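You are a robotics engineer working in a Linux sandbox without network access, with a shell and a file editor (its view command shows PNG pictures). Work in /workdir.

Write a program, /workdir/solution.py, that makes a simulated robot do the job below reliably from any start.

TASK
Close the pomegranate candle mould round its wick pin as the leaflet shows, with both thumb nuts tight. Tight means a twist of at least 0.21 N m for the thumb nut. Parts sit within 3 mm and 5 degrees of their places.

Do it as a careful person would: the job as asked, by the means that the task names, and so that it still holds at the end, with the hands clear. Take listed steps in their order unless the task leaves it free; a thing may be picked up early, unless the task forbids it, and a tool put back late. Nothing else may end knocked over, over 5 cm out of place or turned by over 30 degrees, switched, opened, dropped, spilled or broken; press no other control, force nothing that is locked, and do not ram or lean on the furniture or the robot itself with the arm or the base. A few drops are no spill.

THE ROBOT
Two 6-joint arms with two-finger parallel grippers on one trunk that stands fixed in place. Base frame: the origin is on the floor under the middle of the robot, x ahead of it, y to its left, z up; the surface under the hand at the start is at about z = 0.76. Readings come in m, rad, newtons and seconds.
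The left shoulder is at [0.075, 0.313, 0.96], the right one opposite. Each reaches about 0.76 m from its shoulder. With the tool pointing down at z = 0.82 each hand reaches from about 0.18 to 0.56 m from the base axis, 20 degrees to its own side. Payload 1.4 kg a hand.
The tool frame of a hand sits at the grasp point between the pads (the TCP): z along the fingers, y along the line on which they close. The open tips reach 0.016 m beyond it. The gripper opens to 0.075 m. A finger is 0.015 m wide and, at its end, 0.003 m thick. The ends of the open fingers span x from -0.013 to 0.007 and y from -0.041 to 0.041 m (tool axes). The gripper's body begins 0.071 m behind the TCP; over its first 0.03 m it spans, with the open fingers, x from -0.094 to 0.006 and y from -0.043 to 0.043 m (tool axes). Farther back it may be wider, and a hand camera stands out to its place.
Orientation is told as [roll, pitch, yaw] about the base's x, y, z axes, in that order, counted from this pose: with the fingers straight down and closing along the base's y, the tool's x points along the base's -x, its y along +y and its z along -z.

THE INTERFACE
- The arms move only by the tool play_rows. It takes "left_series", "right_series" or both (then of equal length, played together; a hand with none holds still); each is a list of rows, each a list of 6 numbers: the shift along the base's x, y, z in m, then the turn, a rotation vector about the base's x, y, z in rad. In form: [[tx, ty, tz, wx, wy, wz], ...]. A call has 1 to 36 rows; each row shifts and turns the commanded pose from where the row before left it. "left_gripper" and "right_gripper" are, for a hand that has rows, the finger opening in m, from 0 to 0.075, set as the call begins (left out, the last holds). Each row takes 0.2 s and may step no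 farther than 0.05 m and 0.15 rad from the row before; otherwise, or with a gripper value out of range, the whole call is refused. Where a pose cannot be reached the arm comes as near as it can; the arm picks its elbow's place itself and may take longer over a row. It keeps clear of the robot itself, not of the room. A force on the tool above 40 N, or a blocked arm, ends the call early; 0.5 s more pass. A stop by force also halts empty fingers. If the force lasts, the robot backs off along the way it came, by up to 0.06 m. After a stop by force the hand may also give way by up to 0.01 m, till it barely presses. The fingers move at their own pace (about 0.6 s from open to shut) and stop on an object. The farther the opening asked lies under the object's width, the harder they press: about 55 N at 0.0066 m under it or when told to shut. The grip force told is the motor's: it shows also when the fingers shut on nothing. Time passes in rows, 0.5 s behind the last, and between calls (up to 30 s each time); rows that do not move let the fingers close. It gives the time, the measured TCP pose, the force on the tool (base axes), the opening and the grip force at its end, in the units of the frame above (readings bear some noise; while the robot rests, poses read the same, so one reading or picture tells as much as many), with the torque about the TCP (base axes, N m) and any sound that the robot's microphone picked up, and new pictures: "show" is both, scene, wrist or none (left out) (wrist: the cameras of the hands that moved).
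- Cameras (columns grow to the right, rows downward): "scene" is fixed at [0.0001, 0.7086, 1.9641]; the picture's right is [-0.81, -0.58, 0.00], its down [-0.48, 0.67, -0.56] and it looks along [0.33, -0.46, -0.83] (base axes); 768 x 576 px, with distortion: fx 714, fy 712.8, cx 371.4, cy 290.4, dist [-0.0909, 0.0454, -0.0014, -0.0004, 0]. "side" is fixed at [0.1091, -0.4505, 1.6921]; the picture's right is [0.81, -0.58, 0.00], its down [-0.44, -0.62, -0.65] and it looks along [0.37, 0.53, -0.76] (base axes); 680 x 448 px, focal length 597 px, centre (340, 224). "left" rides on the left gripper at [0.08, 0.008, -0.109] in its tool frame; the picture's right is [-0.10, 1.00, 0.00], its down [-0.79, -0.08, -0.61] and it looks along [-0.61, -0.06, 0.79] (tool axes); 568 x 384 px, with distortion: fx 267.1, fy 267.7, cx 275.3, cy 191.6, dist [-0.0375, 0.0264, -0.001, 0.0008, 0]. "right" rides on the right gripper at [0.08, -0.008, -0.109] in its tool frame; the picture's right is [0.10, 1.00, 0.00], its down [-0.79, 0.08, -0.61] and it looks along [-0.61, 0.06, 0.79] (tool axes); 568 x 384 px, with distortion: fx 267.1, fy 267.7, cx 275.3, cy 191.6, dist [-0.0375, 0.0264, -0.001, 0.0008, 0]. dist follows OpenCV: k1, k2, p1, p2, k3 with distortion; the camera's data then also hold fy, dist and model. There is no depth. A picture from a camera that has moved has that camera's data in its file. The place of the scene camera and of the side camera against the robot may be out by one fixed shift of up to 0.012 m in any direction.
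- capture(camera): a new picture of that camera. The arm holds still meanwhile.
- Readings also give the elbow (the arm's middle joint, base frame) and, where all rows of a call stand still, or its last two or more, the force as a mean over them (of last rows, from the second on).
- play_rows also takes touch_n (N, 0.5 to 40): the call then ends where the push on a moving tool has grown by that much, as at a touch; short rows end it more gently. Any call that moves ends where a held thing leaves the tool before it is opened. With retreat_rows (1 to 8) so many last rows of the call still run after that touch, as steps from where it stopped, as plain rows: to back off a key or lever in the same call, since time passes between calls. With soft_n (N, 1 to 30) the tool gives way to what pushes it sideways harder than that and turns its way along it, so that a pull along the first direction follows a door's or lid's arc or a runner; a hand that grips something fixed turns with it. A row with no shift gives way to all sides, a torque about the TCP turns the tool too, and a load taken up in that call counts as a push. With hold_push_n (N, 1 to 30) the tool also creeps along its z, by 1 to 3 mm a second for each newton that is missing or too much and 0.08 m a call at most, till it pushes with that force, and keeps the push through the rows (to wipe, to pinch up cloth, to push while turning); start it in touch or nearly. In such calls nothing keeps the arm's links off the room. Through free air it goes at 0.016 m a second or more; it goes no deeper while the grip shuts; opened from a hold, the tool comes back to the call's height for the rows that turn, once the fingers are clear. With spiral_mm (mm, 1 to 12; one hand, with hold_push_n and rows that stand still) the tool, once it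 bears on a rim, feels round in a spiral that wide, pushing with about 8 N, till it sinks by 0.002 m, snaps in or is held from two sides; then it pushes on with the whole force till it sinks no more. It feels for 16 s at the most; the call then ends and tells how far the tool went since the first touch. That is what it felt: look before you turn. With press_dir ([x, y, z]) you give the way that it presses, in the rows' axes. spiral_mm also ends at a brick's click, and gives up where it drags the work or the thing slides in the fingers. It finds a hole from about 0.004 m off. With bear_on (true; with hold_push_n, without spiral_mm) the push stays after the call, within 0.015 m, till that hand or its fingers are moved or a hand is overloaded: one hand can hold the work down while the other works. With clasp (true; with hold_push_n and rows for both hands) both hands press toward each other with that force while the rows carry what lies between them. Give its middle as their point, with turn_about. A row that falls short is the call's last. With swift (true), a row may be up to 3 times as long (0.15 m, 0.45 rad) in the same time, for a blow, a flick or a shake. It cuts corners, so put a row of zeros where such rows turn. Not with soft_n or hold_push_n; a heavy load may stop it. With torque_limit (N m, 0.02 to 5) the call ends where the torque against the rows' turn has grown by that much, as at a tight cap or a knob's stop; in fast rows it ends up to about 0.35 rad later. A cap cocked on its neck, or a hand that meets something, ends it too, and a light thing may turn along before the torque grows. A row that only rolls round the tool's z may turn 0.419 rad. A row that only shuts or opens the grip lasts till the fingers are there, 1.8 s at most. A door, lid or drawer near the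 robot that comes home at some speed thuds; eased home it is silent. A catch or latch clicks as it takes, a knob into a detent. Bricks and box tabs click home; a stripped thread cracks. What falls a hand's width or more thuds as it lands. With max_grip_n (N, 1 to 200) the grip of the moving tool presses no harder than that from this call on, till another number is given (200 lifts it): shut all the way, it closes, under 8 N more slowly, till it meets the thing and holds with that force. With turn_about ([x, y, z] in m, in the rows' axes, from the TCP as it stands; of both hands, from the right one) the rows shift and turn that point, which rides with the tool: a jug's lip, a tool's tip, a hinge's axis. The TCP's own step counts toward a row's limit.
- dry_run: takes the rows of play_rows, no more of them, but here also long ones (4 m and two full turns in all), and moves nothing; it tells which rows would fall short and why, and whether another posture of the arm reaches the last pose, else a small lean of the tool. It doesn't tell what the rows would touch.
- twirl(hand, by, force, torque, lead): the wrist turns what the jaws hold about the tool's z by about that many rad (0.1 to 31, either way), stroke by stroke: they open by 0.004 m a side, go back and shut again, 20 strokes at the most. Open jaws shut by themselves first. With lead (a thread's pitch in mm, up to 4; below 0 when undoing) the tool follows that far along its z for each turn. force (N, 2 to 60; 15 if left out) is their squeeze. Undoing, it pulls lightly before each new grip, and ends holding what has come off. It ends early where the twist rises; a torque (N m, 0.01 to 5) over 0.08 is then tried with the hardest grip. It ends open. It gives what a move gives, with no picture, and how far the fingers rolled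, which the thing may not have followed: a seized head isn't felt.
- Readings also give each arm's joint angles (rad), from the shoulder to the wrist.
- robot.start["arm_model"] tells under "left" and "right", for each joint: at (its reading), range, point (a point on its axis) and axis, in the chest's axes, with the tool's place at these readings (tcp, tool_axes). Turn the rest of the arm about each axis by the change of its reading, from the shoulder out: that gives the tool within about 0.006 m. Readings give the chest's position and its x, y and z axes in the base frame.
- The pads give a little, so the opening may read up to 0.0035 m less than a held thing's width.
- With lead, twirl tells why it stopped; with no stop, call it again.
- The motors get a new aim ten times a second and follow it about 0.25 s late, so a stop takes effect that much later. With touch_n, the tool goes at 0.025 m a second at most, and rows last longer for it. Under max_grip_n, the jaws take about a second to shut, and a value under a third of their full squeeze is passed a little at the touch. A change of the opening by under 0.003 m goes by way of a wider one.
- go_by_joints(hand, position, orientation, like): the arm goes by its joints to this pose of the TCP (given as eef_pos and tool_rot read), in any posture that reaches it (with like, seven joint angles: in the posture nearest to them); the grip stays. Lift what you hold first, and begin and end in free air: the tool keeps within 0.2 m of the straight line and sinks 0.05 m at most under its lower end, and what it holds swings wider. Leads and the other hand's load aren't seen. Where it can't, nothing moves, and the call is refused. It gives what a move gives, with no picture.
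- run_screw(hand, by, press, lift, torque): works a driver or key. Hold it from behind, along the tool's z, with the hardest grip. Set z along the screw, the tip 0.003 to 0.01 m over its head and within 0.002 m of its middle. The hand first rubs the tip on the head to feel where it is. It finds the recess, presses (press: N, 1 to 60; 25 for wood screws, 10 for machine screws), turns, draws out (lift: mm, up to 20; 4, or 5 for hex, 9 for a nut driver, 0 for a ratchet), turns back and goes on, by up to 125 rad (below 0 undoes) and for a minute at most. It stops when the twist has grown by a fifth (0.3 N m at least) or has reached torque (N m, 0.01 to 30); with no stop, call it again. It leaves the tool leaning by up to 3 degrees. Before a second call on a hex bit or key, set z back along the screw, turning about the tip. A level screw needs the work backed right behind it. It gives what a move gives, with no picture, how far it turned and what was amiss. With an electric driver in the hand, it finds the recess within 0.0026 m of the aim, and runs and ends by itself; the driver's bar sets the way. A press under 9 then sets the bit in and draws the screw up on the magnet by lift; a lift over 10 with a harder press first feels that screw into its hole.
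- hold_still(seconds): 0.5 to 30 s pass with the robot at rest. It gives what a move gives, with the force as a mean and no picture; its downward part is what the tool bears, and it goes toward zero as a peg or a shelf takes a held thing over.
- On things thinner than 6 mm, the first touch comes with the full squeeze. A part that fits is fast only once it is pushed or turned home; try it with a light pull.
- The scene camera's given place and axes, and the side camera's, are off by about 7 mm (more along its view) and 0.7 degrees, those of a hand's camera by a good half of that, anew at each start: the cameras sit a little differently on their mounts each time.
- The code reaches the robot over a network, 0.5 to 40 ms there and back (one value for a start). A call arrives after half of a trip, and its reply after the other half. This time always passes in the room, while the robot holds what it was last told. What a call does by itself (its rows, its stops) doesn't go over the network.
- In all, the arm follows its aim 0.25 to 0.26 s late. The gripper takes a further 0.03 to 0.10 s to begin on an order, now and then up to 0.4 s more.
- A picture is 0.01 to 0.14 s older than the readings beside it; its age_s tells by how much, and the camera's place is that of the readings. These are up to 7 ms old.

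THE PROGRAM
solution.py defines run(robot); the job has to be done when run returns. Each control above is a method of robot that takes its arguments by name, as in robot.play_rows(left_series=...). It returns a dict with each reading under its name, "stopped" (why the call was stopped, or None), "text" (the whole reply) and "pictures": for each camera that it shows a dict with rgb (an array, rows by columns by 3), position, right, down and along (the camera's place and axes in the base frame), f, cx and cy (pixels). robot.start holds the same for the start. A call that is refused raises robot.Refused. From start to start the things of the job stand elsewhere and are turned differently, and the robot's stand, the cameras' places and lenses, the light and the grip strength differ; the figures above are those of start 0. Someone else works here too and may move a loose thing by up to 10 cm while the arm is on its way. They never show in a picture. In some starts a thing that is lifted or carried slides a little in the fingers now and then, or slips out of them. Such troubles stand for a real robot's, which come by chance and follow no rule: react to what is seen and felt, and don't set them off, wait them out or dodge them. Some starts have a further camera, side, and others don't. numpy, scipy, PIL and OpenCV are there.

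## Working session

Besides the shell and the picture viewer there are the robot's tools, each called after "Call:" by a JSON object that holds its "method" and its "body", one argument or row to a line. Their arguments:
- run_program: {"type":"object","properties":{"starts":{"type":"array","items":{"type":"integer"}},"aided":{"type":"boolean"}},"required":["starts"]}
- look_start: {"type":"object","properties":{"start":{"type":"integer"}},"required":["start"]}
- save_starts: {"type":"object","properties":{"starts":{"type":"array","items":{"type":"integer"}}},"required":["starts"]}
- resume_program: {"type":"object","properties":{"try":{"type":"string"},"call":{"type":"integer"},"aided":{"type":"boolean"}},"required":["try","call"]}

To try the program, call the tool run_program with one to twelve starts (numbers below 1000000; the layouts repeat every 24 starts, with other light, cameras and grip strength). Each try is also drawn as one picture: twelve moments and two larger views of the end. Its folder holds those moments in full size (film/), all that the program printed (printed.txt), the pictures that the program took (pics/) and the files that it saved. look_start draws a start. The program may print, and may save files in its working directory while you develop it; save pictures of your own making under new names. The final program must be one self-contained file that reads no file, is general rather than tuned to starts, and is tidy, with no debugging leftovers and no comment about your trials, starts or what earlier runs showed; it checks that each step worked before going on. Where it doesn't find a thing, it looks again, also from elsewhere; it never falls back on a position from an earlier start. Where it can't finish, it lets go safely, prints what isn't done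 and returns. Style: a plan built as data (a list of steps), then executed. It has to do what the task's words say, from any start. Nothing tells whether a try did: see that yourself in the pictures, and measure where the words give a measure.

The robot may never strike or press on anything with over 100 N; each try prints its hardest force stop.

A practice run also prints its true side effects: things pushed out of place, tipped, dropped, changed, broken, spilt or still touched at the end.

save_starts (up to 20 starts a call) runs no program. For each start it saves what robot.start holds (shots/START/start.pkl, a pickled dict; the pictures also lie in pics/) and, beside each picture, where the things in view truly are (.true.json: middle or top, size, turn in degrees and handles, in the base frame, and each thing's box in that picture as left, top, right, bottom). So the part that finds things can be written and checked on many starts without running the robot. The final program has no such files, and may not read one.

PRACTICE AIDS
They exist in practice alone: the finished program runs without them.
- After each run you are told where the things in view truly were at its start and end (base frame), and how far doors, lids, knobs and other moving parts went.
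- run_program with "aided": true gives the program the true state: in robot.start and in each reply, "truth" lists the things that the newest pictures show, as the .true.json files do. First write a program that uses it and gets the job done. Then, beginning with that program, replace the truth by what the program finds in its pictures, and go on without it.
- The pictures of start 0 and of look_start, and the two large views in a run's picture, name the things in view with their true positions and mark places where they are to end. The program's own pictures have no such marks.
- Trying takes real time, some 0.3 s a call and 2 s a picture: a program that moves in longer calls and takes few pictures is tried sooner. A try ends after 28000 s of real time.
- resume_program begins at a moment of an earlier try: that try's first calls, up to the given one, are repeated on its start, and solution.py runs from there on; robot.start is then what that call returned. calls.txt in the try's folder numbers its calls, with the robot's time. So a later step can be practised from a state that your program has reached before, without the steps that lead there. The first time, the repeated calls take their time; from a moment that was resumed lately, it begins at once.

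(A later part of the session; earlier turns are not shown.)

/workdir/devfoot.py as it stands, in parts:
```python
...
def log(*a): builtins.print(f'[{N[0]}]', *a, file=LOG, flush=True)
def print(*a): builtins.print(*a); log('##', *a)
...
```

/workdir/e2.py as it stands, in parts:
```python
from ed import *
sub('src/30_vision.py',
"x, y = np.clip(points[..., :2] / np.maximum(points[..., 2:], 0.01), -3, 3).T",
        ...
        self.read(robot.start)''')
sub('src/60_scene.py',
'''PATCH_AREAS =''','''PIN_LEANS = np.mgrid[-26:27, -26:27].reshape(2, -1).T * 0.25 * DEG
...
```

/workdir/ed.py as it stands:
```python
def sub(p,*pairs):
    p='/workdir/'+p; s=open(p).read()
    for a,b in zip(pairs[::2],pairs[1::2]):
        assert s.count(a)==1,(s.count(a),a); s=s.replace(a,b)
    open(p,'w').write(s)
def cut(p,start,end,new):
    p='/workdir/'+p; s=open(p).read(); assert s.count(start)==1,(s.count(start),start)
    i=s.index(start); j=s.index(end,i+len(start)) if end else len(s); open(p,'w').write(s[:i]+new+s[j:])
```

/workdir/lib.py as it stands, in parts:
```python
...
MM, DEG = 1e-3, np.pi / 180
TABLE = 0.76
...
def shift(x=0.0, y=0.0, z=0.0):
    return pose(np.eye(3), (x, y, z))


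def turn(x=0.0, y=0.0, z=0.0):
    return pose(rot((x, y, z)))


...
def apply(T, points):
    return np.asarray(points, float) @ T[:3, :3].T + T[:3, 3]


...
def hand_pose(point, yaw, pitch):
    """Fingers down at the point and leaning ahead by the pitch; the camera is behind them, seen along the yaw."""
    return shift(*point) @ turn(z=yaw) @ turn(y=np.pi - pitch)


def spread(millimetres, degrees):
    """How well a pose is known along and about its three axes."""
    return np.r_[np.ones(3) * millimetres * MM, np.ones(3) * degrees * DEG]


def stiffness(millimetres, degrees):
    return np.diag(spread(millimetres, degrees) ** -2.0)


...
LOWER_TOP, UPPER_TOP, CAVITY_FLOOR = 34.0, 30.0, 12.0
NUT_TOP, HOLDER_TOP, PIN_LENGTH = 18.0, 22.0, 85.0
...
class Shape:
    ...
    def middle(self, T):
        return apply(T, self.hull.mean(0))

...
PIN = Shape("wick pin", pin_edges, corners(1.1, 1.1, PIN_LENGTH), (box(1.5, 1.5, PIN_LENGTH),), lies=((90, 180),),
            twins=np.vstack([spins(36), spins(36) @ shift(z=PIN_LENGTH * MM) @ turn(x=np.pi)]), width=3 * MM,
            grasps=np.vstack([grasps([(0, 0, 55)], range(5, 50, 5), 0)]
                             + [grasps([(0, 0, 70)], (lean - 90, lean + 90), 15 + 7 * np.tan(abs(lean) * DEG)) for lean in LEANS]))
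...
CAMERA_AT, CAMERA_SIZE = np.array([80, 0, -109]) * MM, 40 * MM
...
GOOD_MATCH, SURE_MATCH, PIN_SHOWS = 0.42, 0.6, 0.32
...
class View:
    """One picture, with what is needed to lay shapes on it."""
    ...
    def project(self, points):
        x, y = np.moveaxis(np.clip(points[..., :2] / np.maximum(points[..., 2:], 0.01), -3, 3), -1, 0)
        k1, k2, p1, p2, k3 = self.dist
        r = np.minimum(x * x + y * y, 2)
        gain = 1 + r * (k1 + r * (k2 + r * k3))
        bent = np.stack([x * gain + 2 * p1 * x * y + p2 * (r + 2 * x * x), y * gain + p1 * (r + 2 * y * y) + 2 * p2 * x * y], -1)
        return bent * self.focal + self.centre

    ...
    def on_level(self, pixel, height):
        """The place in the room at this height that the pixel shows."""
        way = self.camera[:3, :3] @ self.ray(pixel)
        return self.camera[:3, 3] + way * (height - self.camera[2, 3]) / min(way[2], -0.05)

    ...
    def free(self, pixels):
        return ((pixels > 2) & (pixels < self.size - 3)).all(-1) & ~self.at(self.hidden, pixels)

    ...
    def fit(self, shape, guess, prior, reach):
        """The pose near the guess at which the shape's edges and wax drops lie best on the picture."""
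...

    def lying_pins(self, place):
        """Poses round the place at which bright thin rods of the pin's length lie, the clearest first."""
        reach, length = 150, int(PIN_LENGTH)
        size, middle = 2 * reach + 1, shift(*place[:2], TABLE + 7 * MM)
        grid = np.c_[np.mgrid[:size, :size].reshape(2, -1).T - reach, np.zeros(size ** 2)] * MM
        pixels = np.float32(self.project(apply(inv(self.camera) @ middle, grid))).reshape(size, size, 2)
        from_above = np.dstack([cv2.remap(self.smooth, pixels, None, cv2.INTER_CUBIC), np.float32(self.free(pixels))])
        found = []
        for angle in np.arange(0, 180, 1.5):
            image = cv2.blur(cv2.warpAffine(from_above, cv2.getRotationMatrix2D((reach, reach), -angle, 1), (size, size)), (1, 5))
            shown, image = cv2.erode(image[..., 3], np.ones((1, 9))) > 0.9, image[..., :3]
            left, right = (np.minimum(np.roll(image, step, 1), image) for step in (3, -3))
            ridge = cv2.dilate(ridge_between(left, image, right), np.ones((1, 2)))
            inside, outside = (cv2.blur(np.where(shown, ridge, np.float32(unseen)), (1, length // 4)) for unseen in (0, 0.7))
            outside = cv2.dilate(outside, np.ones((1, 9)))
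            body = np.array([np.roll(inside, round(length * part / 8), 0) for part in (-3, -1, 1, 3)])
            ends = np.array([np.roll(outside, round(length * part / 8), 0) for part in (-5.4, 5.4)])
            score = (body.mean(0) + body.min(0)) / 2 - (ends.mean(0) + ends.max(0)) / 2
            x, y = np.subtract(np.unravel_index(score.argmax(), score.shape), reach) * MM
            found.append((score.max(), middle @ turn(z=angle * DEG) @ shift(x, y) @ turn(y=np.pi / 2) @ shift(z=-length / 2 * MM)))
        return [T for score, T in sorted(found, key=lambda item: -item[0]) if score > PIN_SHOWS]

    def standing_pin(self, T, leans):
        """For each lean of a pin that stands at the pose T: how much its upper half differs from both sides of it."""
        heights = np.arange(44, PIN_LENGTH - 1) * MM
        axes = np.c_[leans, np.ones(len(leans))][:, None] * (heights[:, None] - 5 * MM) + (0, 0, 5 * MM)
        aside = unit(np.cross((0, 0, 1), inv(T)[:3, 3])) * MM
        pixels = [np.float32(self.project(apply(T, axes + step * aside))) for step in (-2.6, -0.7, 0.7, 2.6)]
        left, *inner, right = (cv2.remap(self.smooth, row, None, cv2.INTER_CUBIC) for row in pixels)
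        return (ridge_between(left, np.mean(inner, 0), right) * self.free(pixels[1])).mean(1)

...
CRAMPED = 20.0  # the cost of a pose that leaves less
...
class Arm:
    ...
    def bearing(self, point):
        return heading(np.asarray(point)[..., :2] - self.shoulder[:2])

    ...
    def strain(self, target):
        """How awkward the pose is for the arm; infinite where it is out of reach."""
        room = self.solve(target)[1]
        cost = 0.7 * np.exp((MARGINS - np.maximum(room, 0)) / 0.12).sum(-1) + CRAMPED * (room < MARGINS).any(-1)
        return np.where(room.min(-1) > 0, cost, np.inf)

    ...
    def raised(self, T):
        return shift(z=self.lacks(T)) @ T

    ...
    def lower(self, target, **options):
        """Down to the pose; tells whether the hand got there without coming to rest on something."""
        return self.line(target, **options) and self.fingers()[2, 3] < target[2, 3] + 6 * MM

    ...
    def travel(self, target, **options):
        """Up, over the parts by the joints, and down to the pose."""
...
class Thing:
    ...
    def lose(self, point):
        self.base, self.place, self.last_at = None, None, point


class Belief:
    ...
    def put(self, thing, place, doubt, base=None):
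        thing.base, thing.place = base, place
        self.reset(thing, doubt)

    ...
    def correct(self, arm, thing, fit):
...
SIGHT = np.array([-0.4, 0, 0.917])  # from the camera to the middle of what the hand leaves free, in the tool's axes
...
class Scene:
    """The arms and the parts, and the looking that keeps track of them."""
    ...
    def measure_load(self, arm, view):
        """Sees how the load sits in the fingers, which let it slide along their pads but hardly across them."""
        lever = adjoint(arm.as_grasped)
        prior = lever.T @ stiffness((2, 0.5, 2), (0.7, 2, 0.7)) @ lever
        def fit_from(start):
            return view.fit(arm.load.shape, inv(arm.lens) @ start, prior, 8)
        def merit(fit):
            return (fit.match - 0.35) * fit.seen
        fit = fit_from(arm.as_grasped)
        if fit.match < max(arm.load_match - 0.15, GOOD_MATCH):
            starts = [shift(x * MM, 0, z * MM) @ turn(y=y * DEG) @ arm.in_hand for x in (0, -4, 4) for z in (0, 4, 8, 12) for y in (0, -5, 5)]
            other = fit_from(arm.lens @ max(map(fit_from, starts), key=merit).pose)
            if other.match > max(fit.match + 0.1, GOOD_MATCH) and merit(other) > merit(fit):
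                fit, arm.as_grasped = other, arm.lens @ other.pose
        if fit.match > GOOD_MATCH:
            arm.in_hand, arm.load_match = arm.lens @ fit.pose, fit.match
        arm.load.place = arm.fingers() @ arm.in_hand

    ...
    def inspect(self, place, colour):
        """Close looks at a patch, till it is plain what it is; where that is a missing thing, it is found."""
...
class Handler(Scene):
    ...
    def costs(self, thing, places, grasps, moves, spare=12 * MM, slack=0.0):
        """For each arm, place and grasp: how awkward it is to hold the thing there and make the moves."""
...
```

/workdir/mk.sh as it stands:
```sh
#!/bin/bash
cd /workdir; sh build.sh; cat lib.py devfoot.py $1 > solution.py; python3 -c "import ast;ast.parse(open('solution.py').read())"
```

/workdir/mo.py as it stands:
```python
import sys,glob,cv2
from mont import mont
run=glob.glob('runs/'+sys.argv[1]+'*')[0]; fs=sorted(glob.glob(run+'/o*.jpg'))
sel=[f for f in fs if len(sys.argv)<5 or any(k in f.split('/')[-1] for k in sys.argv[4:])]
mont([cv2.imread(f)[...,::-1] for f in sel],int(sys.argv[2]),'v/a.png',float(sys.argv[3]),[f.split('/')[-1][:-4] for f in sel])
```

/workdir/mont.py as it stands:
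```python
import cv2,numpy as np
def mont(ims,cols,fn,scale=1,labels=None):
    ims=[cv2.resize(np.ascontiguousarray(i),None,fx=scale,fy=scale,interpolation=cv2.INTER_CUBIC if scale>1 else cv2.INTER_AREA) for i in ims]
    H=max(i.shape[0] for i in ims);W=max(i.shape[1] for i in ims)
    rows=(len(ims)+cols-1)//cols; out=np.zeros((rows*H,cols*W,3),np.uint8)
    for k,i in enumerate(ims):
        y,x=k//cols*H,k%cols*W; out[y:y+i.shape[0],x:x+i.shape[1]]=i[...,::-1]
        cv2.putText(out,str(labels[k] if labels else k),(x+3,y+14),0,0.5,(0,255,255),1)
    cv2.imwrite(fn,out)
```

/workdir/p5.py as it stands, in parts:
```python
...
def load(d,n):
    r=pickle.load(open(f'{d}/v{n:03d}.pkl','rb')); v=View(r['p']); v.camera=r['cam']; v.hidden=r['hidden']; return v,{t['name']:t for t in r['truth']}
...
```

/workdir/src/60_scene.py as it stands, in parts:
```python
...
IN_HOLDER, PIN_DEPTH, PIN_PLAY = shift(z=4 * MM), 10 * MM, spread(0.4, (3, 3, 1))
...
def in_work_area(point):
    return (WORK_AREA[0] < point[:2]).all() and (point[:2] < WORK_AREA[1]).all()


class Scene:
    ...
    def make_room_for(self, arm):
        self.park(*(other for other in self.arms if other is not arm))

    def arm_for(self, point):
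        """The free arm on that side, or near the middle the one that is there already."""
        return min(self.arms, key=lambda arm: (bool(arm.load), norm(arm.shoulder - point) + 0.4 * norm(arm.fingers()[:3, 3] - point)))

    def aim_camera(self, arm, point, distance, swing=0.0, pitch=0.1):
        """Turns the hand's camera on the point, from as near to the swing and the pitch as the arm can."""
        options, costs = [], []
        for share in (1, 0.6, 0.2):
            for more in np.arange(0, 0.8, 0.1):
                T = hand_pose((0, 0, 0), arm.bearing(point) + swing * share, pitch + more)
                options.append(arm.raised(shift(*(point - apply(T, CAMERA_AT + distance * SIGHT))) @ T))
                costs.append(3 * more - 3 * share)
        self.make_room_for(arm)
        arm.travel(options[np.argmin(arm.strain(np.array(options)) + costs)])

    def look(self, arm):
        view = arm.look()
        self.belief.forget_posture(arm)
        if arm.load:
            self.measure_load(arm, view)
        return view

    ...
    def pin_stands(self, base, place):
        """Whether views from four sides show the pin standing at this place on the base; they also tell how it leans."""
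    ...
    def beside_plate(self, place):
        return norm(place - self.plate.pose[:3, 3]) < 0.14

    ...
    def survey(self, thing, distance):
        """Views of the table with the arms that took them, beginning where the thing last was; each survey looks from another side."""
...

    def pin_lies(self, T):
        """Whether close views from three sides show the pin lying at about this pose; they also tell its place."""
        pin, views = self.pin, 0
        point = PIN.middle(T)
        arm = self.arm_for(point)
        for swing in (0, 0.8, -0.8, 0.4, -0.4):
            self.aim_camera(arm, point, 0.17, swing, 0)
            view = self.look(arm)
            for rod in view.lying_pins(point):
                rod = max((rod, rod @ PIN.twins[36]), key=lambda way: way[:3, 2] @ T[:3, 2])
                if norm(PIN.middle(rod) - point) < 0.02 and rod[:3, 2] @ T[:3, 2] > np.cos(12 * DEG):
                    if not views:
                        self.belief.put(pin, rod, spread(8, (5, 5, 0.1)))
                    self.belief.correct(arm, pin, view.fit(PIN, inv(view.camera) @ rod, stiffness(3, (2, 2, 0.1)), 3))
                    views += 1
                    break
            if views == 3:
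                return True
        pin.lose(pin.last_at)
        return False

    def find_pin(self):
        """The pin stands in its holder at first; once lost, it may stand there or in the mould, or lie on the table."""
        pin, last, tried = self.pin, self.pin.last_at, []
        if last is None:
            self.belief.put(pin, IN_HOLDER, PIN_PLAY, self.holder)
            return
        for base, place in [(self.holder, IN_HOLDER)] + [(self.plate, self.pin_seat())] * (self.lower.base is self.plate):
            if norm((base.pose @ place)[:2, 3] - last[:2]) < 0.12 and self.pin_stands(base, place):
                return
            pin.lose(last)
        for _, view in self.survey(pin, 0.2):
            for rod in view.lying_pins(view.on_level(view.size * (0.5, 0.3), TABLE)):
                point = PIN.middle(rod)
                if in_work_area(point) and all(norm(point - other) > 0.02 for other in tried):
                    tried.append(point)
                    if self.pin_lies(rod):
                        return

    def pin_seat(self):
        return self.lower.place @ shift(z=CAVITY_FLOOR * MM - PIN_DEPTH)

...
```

View /workdir/v/a.png

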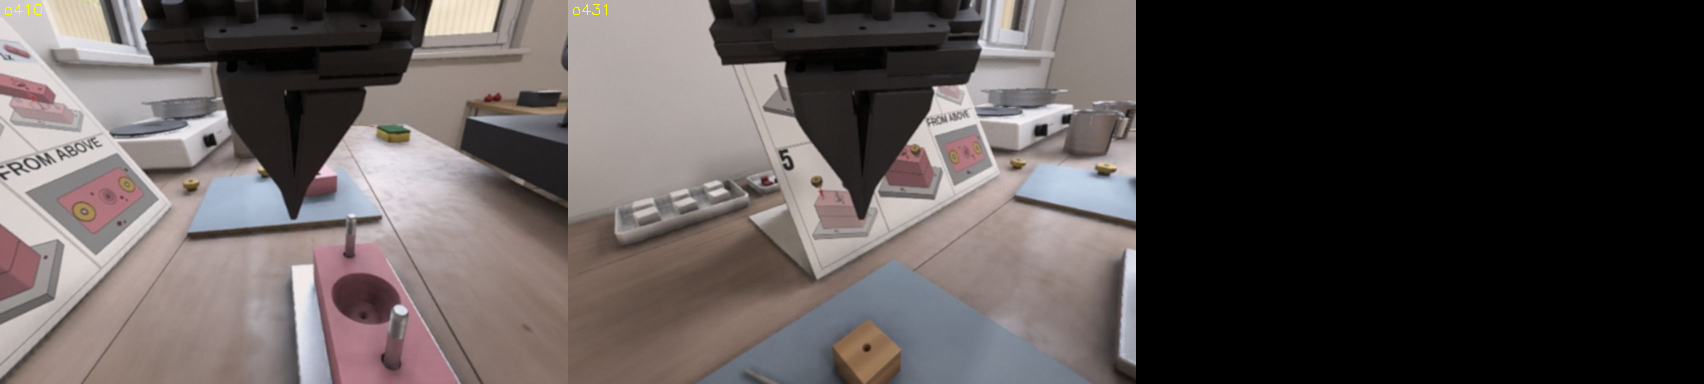

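```bash
cd /workdir; sed -i "s#run=glob.glob('runs/'+sys.argv\[1\]+'\*')\[0\]#run=sorted(glob.glob('runs/'+sys.argv[1]+'*'),key=len)[0]#" mo.py; python3 mo.py 030_start1 3 .55 o394 o402 o405 o410 o417 o424; python3 - <<'E'
import pickle
for n in (394,402,405,410,417):
    r=pickle.load(open(f'/workdir/runs/030_start1/v{n}.pkl','rb')); print(n,[t for t in r['truth'] if t['name']=='wick pin'])
E
```

```text
394 [{'name': 'wick pin', 'centre': [0.466, 0.19, 0.77], 'size': [0.003, 0.003, 0.085], 'yaw': -110.0, 'tilt': 90, 'foot_top_z': [0.768, 0.773]}]
402 [{'name': 'wick pin', 'centre': [0.465, 0.19, 0.885], 'size': [0.003, 0.003, 0.085], 'yaw': -109.0, 'tilt': 90, 'foot_top_z': [0.883, 0.887]}]
405 [{'name': 'wick pin', 'centre': [0.387, 0.071, 0.927], 'size': [0.003, 0.003, 0.085], 'yaw': -40.0, 'tilt': 0, 'foot_top_z': [0.884, 0.969]}]
410 [{'name': 'wick pin', 'centre': [0.45, 0.076, 0.85], 'size': [0.003, 0.003, 0.085], 'yaw': -39.0, 'tilt': 5, 'foot_top_z': [0.808, 0.893]}]
417 [{'name': 'wick pin', 'centre': [0.45, 0.074, 0.841], 'size': [0.003, 0.003, 0.085], 'yaw': -42.0, 'tilt': 4, 'foot_top_z': [0.799, 0.884]}]
```

View /workdir/v/a.png

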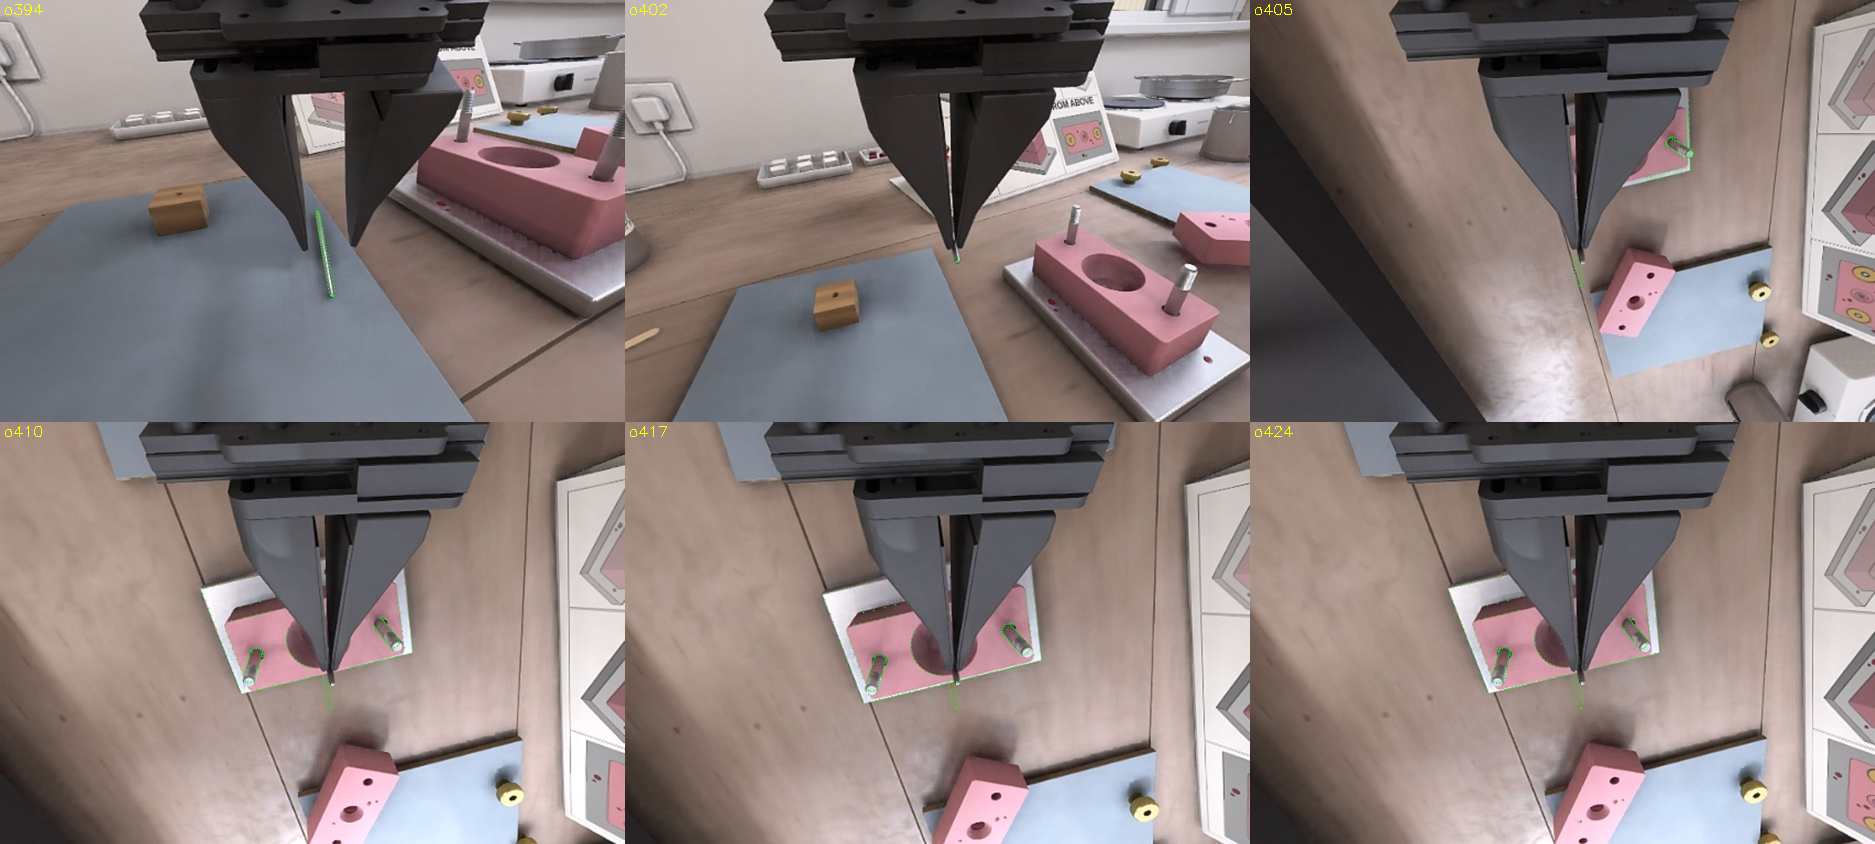

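```bash
cd /workdir; PYTHONPATH=. python3 - <<'E'
from ed import *
cut('src/30_vision.py','    def lying_pins(self, place):','    def standing_pin','''    def lying_pins(self, place):
        """Level poses round the place where a line of the pin's length is lighter than its sides or of another hue; the clearest first."""
        reach, length = 120, int(PIN_LENGTH)
        size, found = 2 * reach + 1, []
        grid = np.c_[np.mgrid[:size, :size].reshape(2, -1).T - reach, np.zeros(size ** 2)] * MM
        pixels = np.float32(self.project(apply(inv(self.camera), place + grid))).reshape(size, size, 2)
        tints = np.log(cv2.remap(self.smooth, pixels, None, cv2.INTER_LINEAR) + 12)
        light = tints.mean(2, keepdims=True)
        from_above = np.dstack([light, 4 * (tints - light)]), np.float32(self.free(pixels))
        for angle in np.arange(0, 180, 2.0):
            turning = cv2.getRotationMatrix2D((reach, reach), -angle, 1)
            image, shown = (cv2.blur(cv2.warpAffine(layer, turning, (size, size)), (1, 5)) for layer in from_above)
            left, right = np.roll(image, 4, 1), np.roll(image, -4, 1)
            change = np.maximum(image - (left + right) / 2, (0, -9, -9, -9))
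            contrast = np.maximum(norm(change, axis=2) - norm(left - right, axis=2) / 2, 0)
            rod = np.where(cv2.erode(shown, np.ones((1, 9))) > 0.9, cv2.dilate(contrast / (contrast + 0.08), np.ones((1, 2))), 0.15)
            rod = cv2.blur(rod, (1, length // 4))
            body = np.array([np.roll(rod, round(length * part / 8), 0) for part in (-3, -1, 1, 3)])
            ends = np.array([np.roll(cv2.dilate(rod, np.ones((1, 9))), round(length * part / 8), 0) for part in (-5.4, 5.4)])
            score = (body.mean(0) + body.min(0)) / 2 - (ends.mean(0) + ends.max(0)) / 2
            x, y = np.subtract(np.unravel_index(score.argmax(), score.shape), reach) * MM
            found.append((score.max(), shift(*place) @ turn(z=angle * DEG) @ shift(x - length / 2 * MM, y) @ turn(y=np.pi / 2)))
        return [T for score, T in sorted(found, key=lambda item: -item[0]) if score > PIN_SHOWS]

''')
sub('src/60_scene.py',"if other.match > max(fit.match + 0.1, GOOD_MATCH) and merit(other) > merit(fit):","if other.match > max(fit.match + 0.1, 0.55) and merit(other) > merit(fit):")
E
sh build.sh; cat > p9.py <<'E'
import pickle,time,lib,inspect
from lib import *
src=inspect.getsource(View.lying_pins).replace("[T for score, T in","[(score,T) for score, T in").replace("> PIN_SHOWS","> 0"); import textwrap; exec(textwrap.dedent(src),lib.__dict__)
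np.set_printoptions(precision=2,suppress=True,linewidth=200)
S=pickle.load(open('p8.pkl','rb')); T=[];F=[];P=[];t0=time.time()
for f,c,plate,ok in S:
    r=pickle.load(open(f,'rb')); v=View(r['p']); v.camera=r['cam']; v.hidden=r['hidden']; fd=[(s,PIN.middle(t)) for s,t in lib.lying_pins(v,v.on_level(v.size*(.5,.3),TABLE+.007))]
    if ok: T.append(max([s for s,p in fd if norm((p-c)[:2])<.028]+[0]))
    F.append(max([s for s,p in fd if norm((p-c)[:2])>.04 and norm((p-plate)[:2])>.13 and p[0]<.68]+[0]))
    P.append(max([s for s,p in fd if norm((p-c)[:2])>.04 and norm((p-plate)[:2])<.13]+[0]))
    if ok and T[-1]<.3: print(f,'%.2f'%T[-1])
print('true',np.percentile(T,[10,25,50,75]),'false',np.percentile(F,[50,75,90,97,100]),'plate',np.percentile(P,[50,75,90,97,100]),(time.time()-t0)/len(S))
E
python3 p9.py
```

```text
runs/029_start7/v157.pkl 0.30
runs/029_start8/v130.pkl 0.24
runs/030_start5/v242.pkl 0.25
runs/030_start11/v212.pkl 0.23
true [0.34 0.49 0.57 0.68] false [0.19 0.23 0.39 0.46 0.67] plate [0.18 0.3  0.51 0.64 0.73] 0.5856717458138099
```

```bash
cd /workdir; sed -n 1,30p off.py; cat > a1.py <<'E'
import pickle
from lib import *
class R: start=pickle.load(open('shots/3/start.pkl','rb'))
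S=Scene(R)
for d,pitch in ((.17,.1),(.22,.1),(.3,.1)):
  print('distance',d)
  for y in np.arange(.6,-.01,-.1):
    row=''
    for x in np.arange(.15,.76,.05):
        p=np.array((x,y,.765)); arm=S.left; k=''
        for swing in (0,.8,-.8):
            opts=[]
            for share in (1,.6,.2):
                for more in np.arange(0,.8,.1):
                    T=hand_pose((0,0,0),arm.bearing(p)+swing*share,pitch+more); opts.append(arm.raised(shift(*(p-apply(T,CAMERA_AT+d*SIGHT)))@T))
            c=arm.strain(np.array(opts)).min(); k+='X' if np.isinf(c) else 'c' if c>CRAMPED else '.'
        row+=k+' '
    print('%.1f'%y,row)
E
python3 a1.py
```

```text
import json,pickle,glob,time,sys
from lib import *
np.set_printoptions(precision=1,suppress=True,linewidth=200)
class Fake:
    Refused=RuntimeError
    def __init__(s,n): s.start=pickle.load(open(f'shots/{n}/start.pkl','rb'))
def truths(n):
    th={}
    for f in glob.glob(f'shots/{n}/pics/*.true.json'):
        for t in json.load(open(f))['things']: th[(t['name'],tuple(t['centre']))]=t
    return list(th.values())
def mkjob(n,off=(0,0)):
    job=Job(Fake(n)); tr=truths(n)
    def P(t,h): return shift(t['centre'][0]+off[0],t['centre'][1]+off[1],t['centre'][2]-h)@turn(z=t['yaw']*DEG)
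    g=lambda nm:[t for t in tr if t['name']==nm]
    job.plate.place=P(g('mould clamp plate')[0],.0425)
    if g('lower mould half'): job.lower.place=P(g('lower mould half')[0],.017)
    if g('upper mould half'): job.upper.place=P(g('upper mould half')[0],.015)
    if g('wick pin'):
        job.holder.place=P(g('wick pin')[0],.0465); job.pin.base=job.holder; job.pin.place=shift(z=.004)
    for nut,t in zip(job.nuts,g('thumb nut')): nut.place=P(t,.009)
    for a in job.arms: a.opening=OPEN
    return job
if __name__=='__main__':
  for n in map(int,sys.argv[1:]) if sys.argv[1:] else range(24):
    job=mkjob(n); out=[]
    def go(thing,seat,moves):
        if thing.pose is None: out.append(f'{thing.name[:5]} ?'); return
        t=time.time()
        goal=job.plate.pose@seat; direct=job.least_costs(thing,goal,moves)
distance 0.17
0.6 ... ... ... ... ... ... ... ... ... ... ... XXX XXX 
0.5 ... ... ... ... ... ... ... ... ... ... ... ... XXX 
0.4 XXX XXX ... ... ... ... ... ... ... ... ... ... XXX 
0.3 XXX XXX ccc ... ... ... ... ... ... ... ... ... XXX 
0.2 XXX XXX ... ... ... ... ... ... ... ... ... ... XXX 
0.1 ... ... ... ... ... ... ... ... ... ... ... ... XXX 
0.0 ... ... ... ... ... ... ... ... ... ... ... XXX XXX 
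distance 0.22
0.6 ... ... ... ... ... ... ... ... ... ... ... ... XXX 
0.5 ... ... ... ... ... ... ... ... ... ... ... ... .cc 
0.4 XXX XXX ccc ... ... ... ... ... ... ... ... ... ... 
0.3 XXX XXX XXX ... ... ... ... ... ... ... ... ... ... 
0.2 XXX XXX ccc ... ... ... ... ... ... ... ... ... ... 
0.1 ... ... ... ... ... ... ... ... ... ... ... ... .cc 
0.0 ... ... ... ... ... ... ... ... ... ... ... ... XXX 
distance 0.3
0.6 ... ... ... ... ... ... ... ... ... ... ... ... ... 
0.5 c.. ... ... ... ... ... ... ... ... ... ... ... ... 
0.4 XXX XXX c.. ... ... ... ... ... ... ... ... ... ... 
0.3 XXX XXX Xcc ... ... ... ... ... ... ... ... ... ... 
0.2 XXX XXX c.. ... ... ... ... ... ... ... ... ... ... 
0.1 c.. ... ... ... ... ... ... ... ... ... ... ... ... 
0.0 ... ... ... ... ... ... ... ... ... ... ... ... ... 
```

```bash
cd /workdir; PYTHONPATH=. python3 - <<'E'
from ed import *
cut('src/60_scene.py','        options, costs = [], []\n','    def look(self, arm):','''        options, costs = [], []
        for share, more, farther in product((1, 0.6, 0.2), np.arange(-0.6, 0.8, 0.1), (0, 0.1)):
            T = hand_pose((0, 0, 0), arm.bearing(point) + swing * share, pitch + more)
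            options.append(arm.raised(shift(*(point - apply(T, CAMERA_AT + (distance + farther) * SIGHT))) @ T))
            costs.append(max(3 * more, -12 * more) - 3 * share + 100 * farther)
        self.make_room_for(arm)
        arm.travel(options[np.argmin(arm.strain(np.array(options)) + costs)])

''')
cut('src/60_scene.py','    def pin_lies(self, T):','    def pin_seat','''    def pin_lies(self, T):
        """Whether close views from three sides show the pin lying at about this pose; they also tell its place."""
        pin, point, views = self.pin, PIN.middle(T), 0
        arm = self.arm_for(point)
        for tried, swing in enumerate((0, 0.8, -0.8, 0.4, -0.4)):
            self.aim_camera(arm, point, 0.21, swing, 0)
            view = self.look(arm)
            rods = [way for rod in view.lying_pins(point) for way in (rod, rod @ PIN.twins[36])
                    if norm(PIN.middle(way) - point) < 0.02 and way[:3, 2] @ T[:3, 2] > np.cos(15 * DEG)]
            if rods:
                if not views:
                    self.belief.put(pin, rods[0], spread(8, (5, 5, 0.1)))
                self.belief.correct(arm, pin, view.fit(PIN, inv(view.camera) @ rods[0], stiffness(3, (2, 2, 0.1)), 3))
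                views += 1
            if views == 3 or tried - views == 2:
                break
        if views < 3:
            pin.lose(pin.last_at)
        return views == 3

    def rods(self, view):
        """What may be the pin, lying on the table or on the lower half; the plate's own edges don't count."""
        def on_plate(rod, reach):
            return (abs(apply(inv(self.plate.pose) @ rod, PIN.hull)[:, :2]) < reach).all()
        place = view.on_level(view.size * (0.5, 0.3), TABLE + 7 * MM)
        rods = [rod for rod in view.lying_pins(place) if not on_plate(rod, (0.095, 0.065))]
        if self.lower.base is self.plate and self.beside_plate(place):
            rods += [rod for rod in view.lying_pins(apply(self.lower.pose, (0, 0, (LOWER_TOP + 1.5) * MM))) if on_plate(rod, (0.1, 0.07))]
        return [rod for rod in rods if in_work_area(PIN.middle(rod))]

    def find_pin(self):
        """The pin stands in its holder at first; once lost, it may stand there or in the mould, or lie somewhere."""
        pin, last, tried = self.pin, self.pin.last_at, []
        if last is None:
            self.belief.put(pin, IN_HOLDER, PIN_PLAY, self.holder)
            return
        for base, place in [(self.holder, IN_HOLDER)] + [(self.plate, self.pin_seat())] * (self.lower.base is self.plate):
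            if norm((base.pose @ place)[:2, 3] - last[:2]) < 0.12 and self.pin_stands(base, place):
                return
            pin.lose(last)
        for _, view in self.survey(pin, 0.22):
            for rod in self.rods(view):
                if all(norm(PIN.middle(rod) - other) > 0.02 for other in tried):
                    tried.append(PIN.middle(rod))
                    if self.pin_lies(rod):
                        return

''')
E
sh mk.sh; python3 a1.py | head -0
```

```text
Exception ignored on flushing sys.stdout:
BrokenPipeError: [Errno 32] Broken pipe
```

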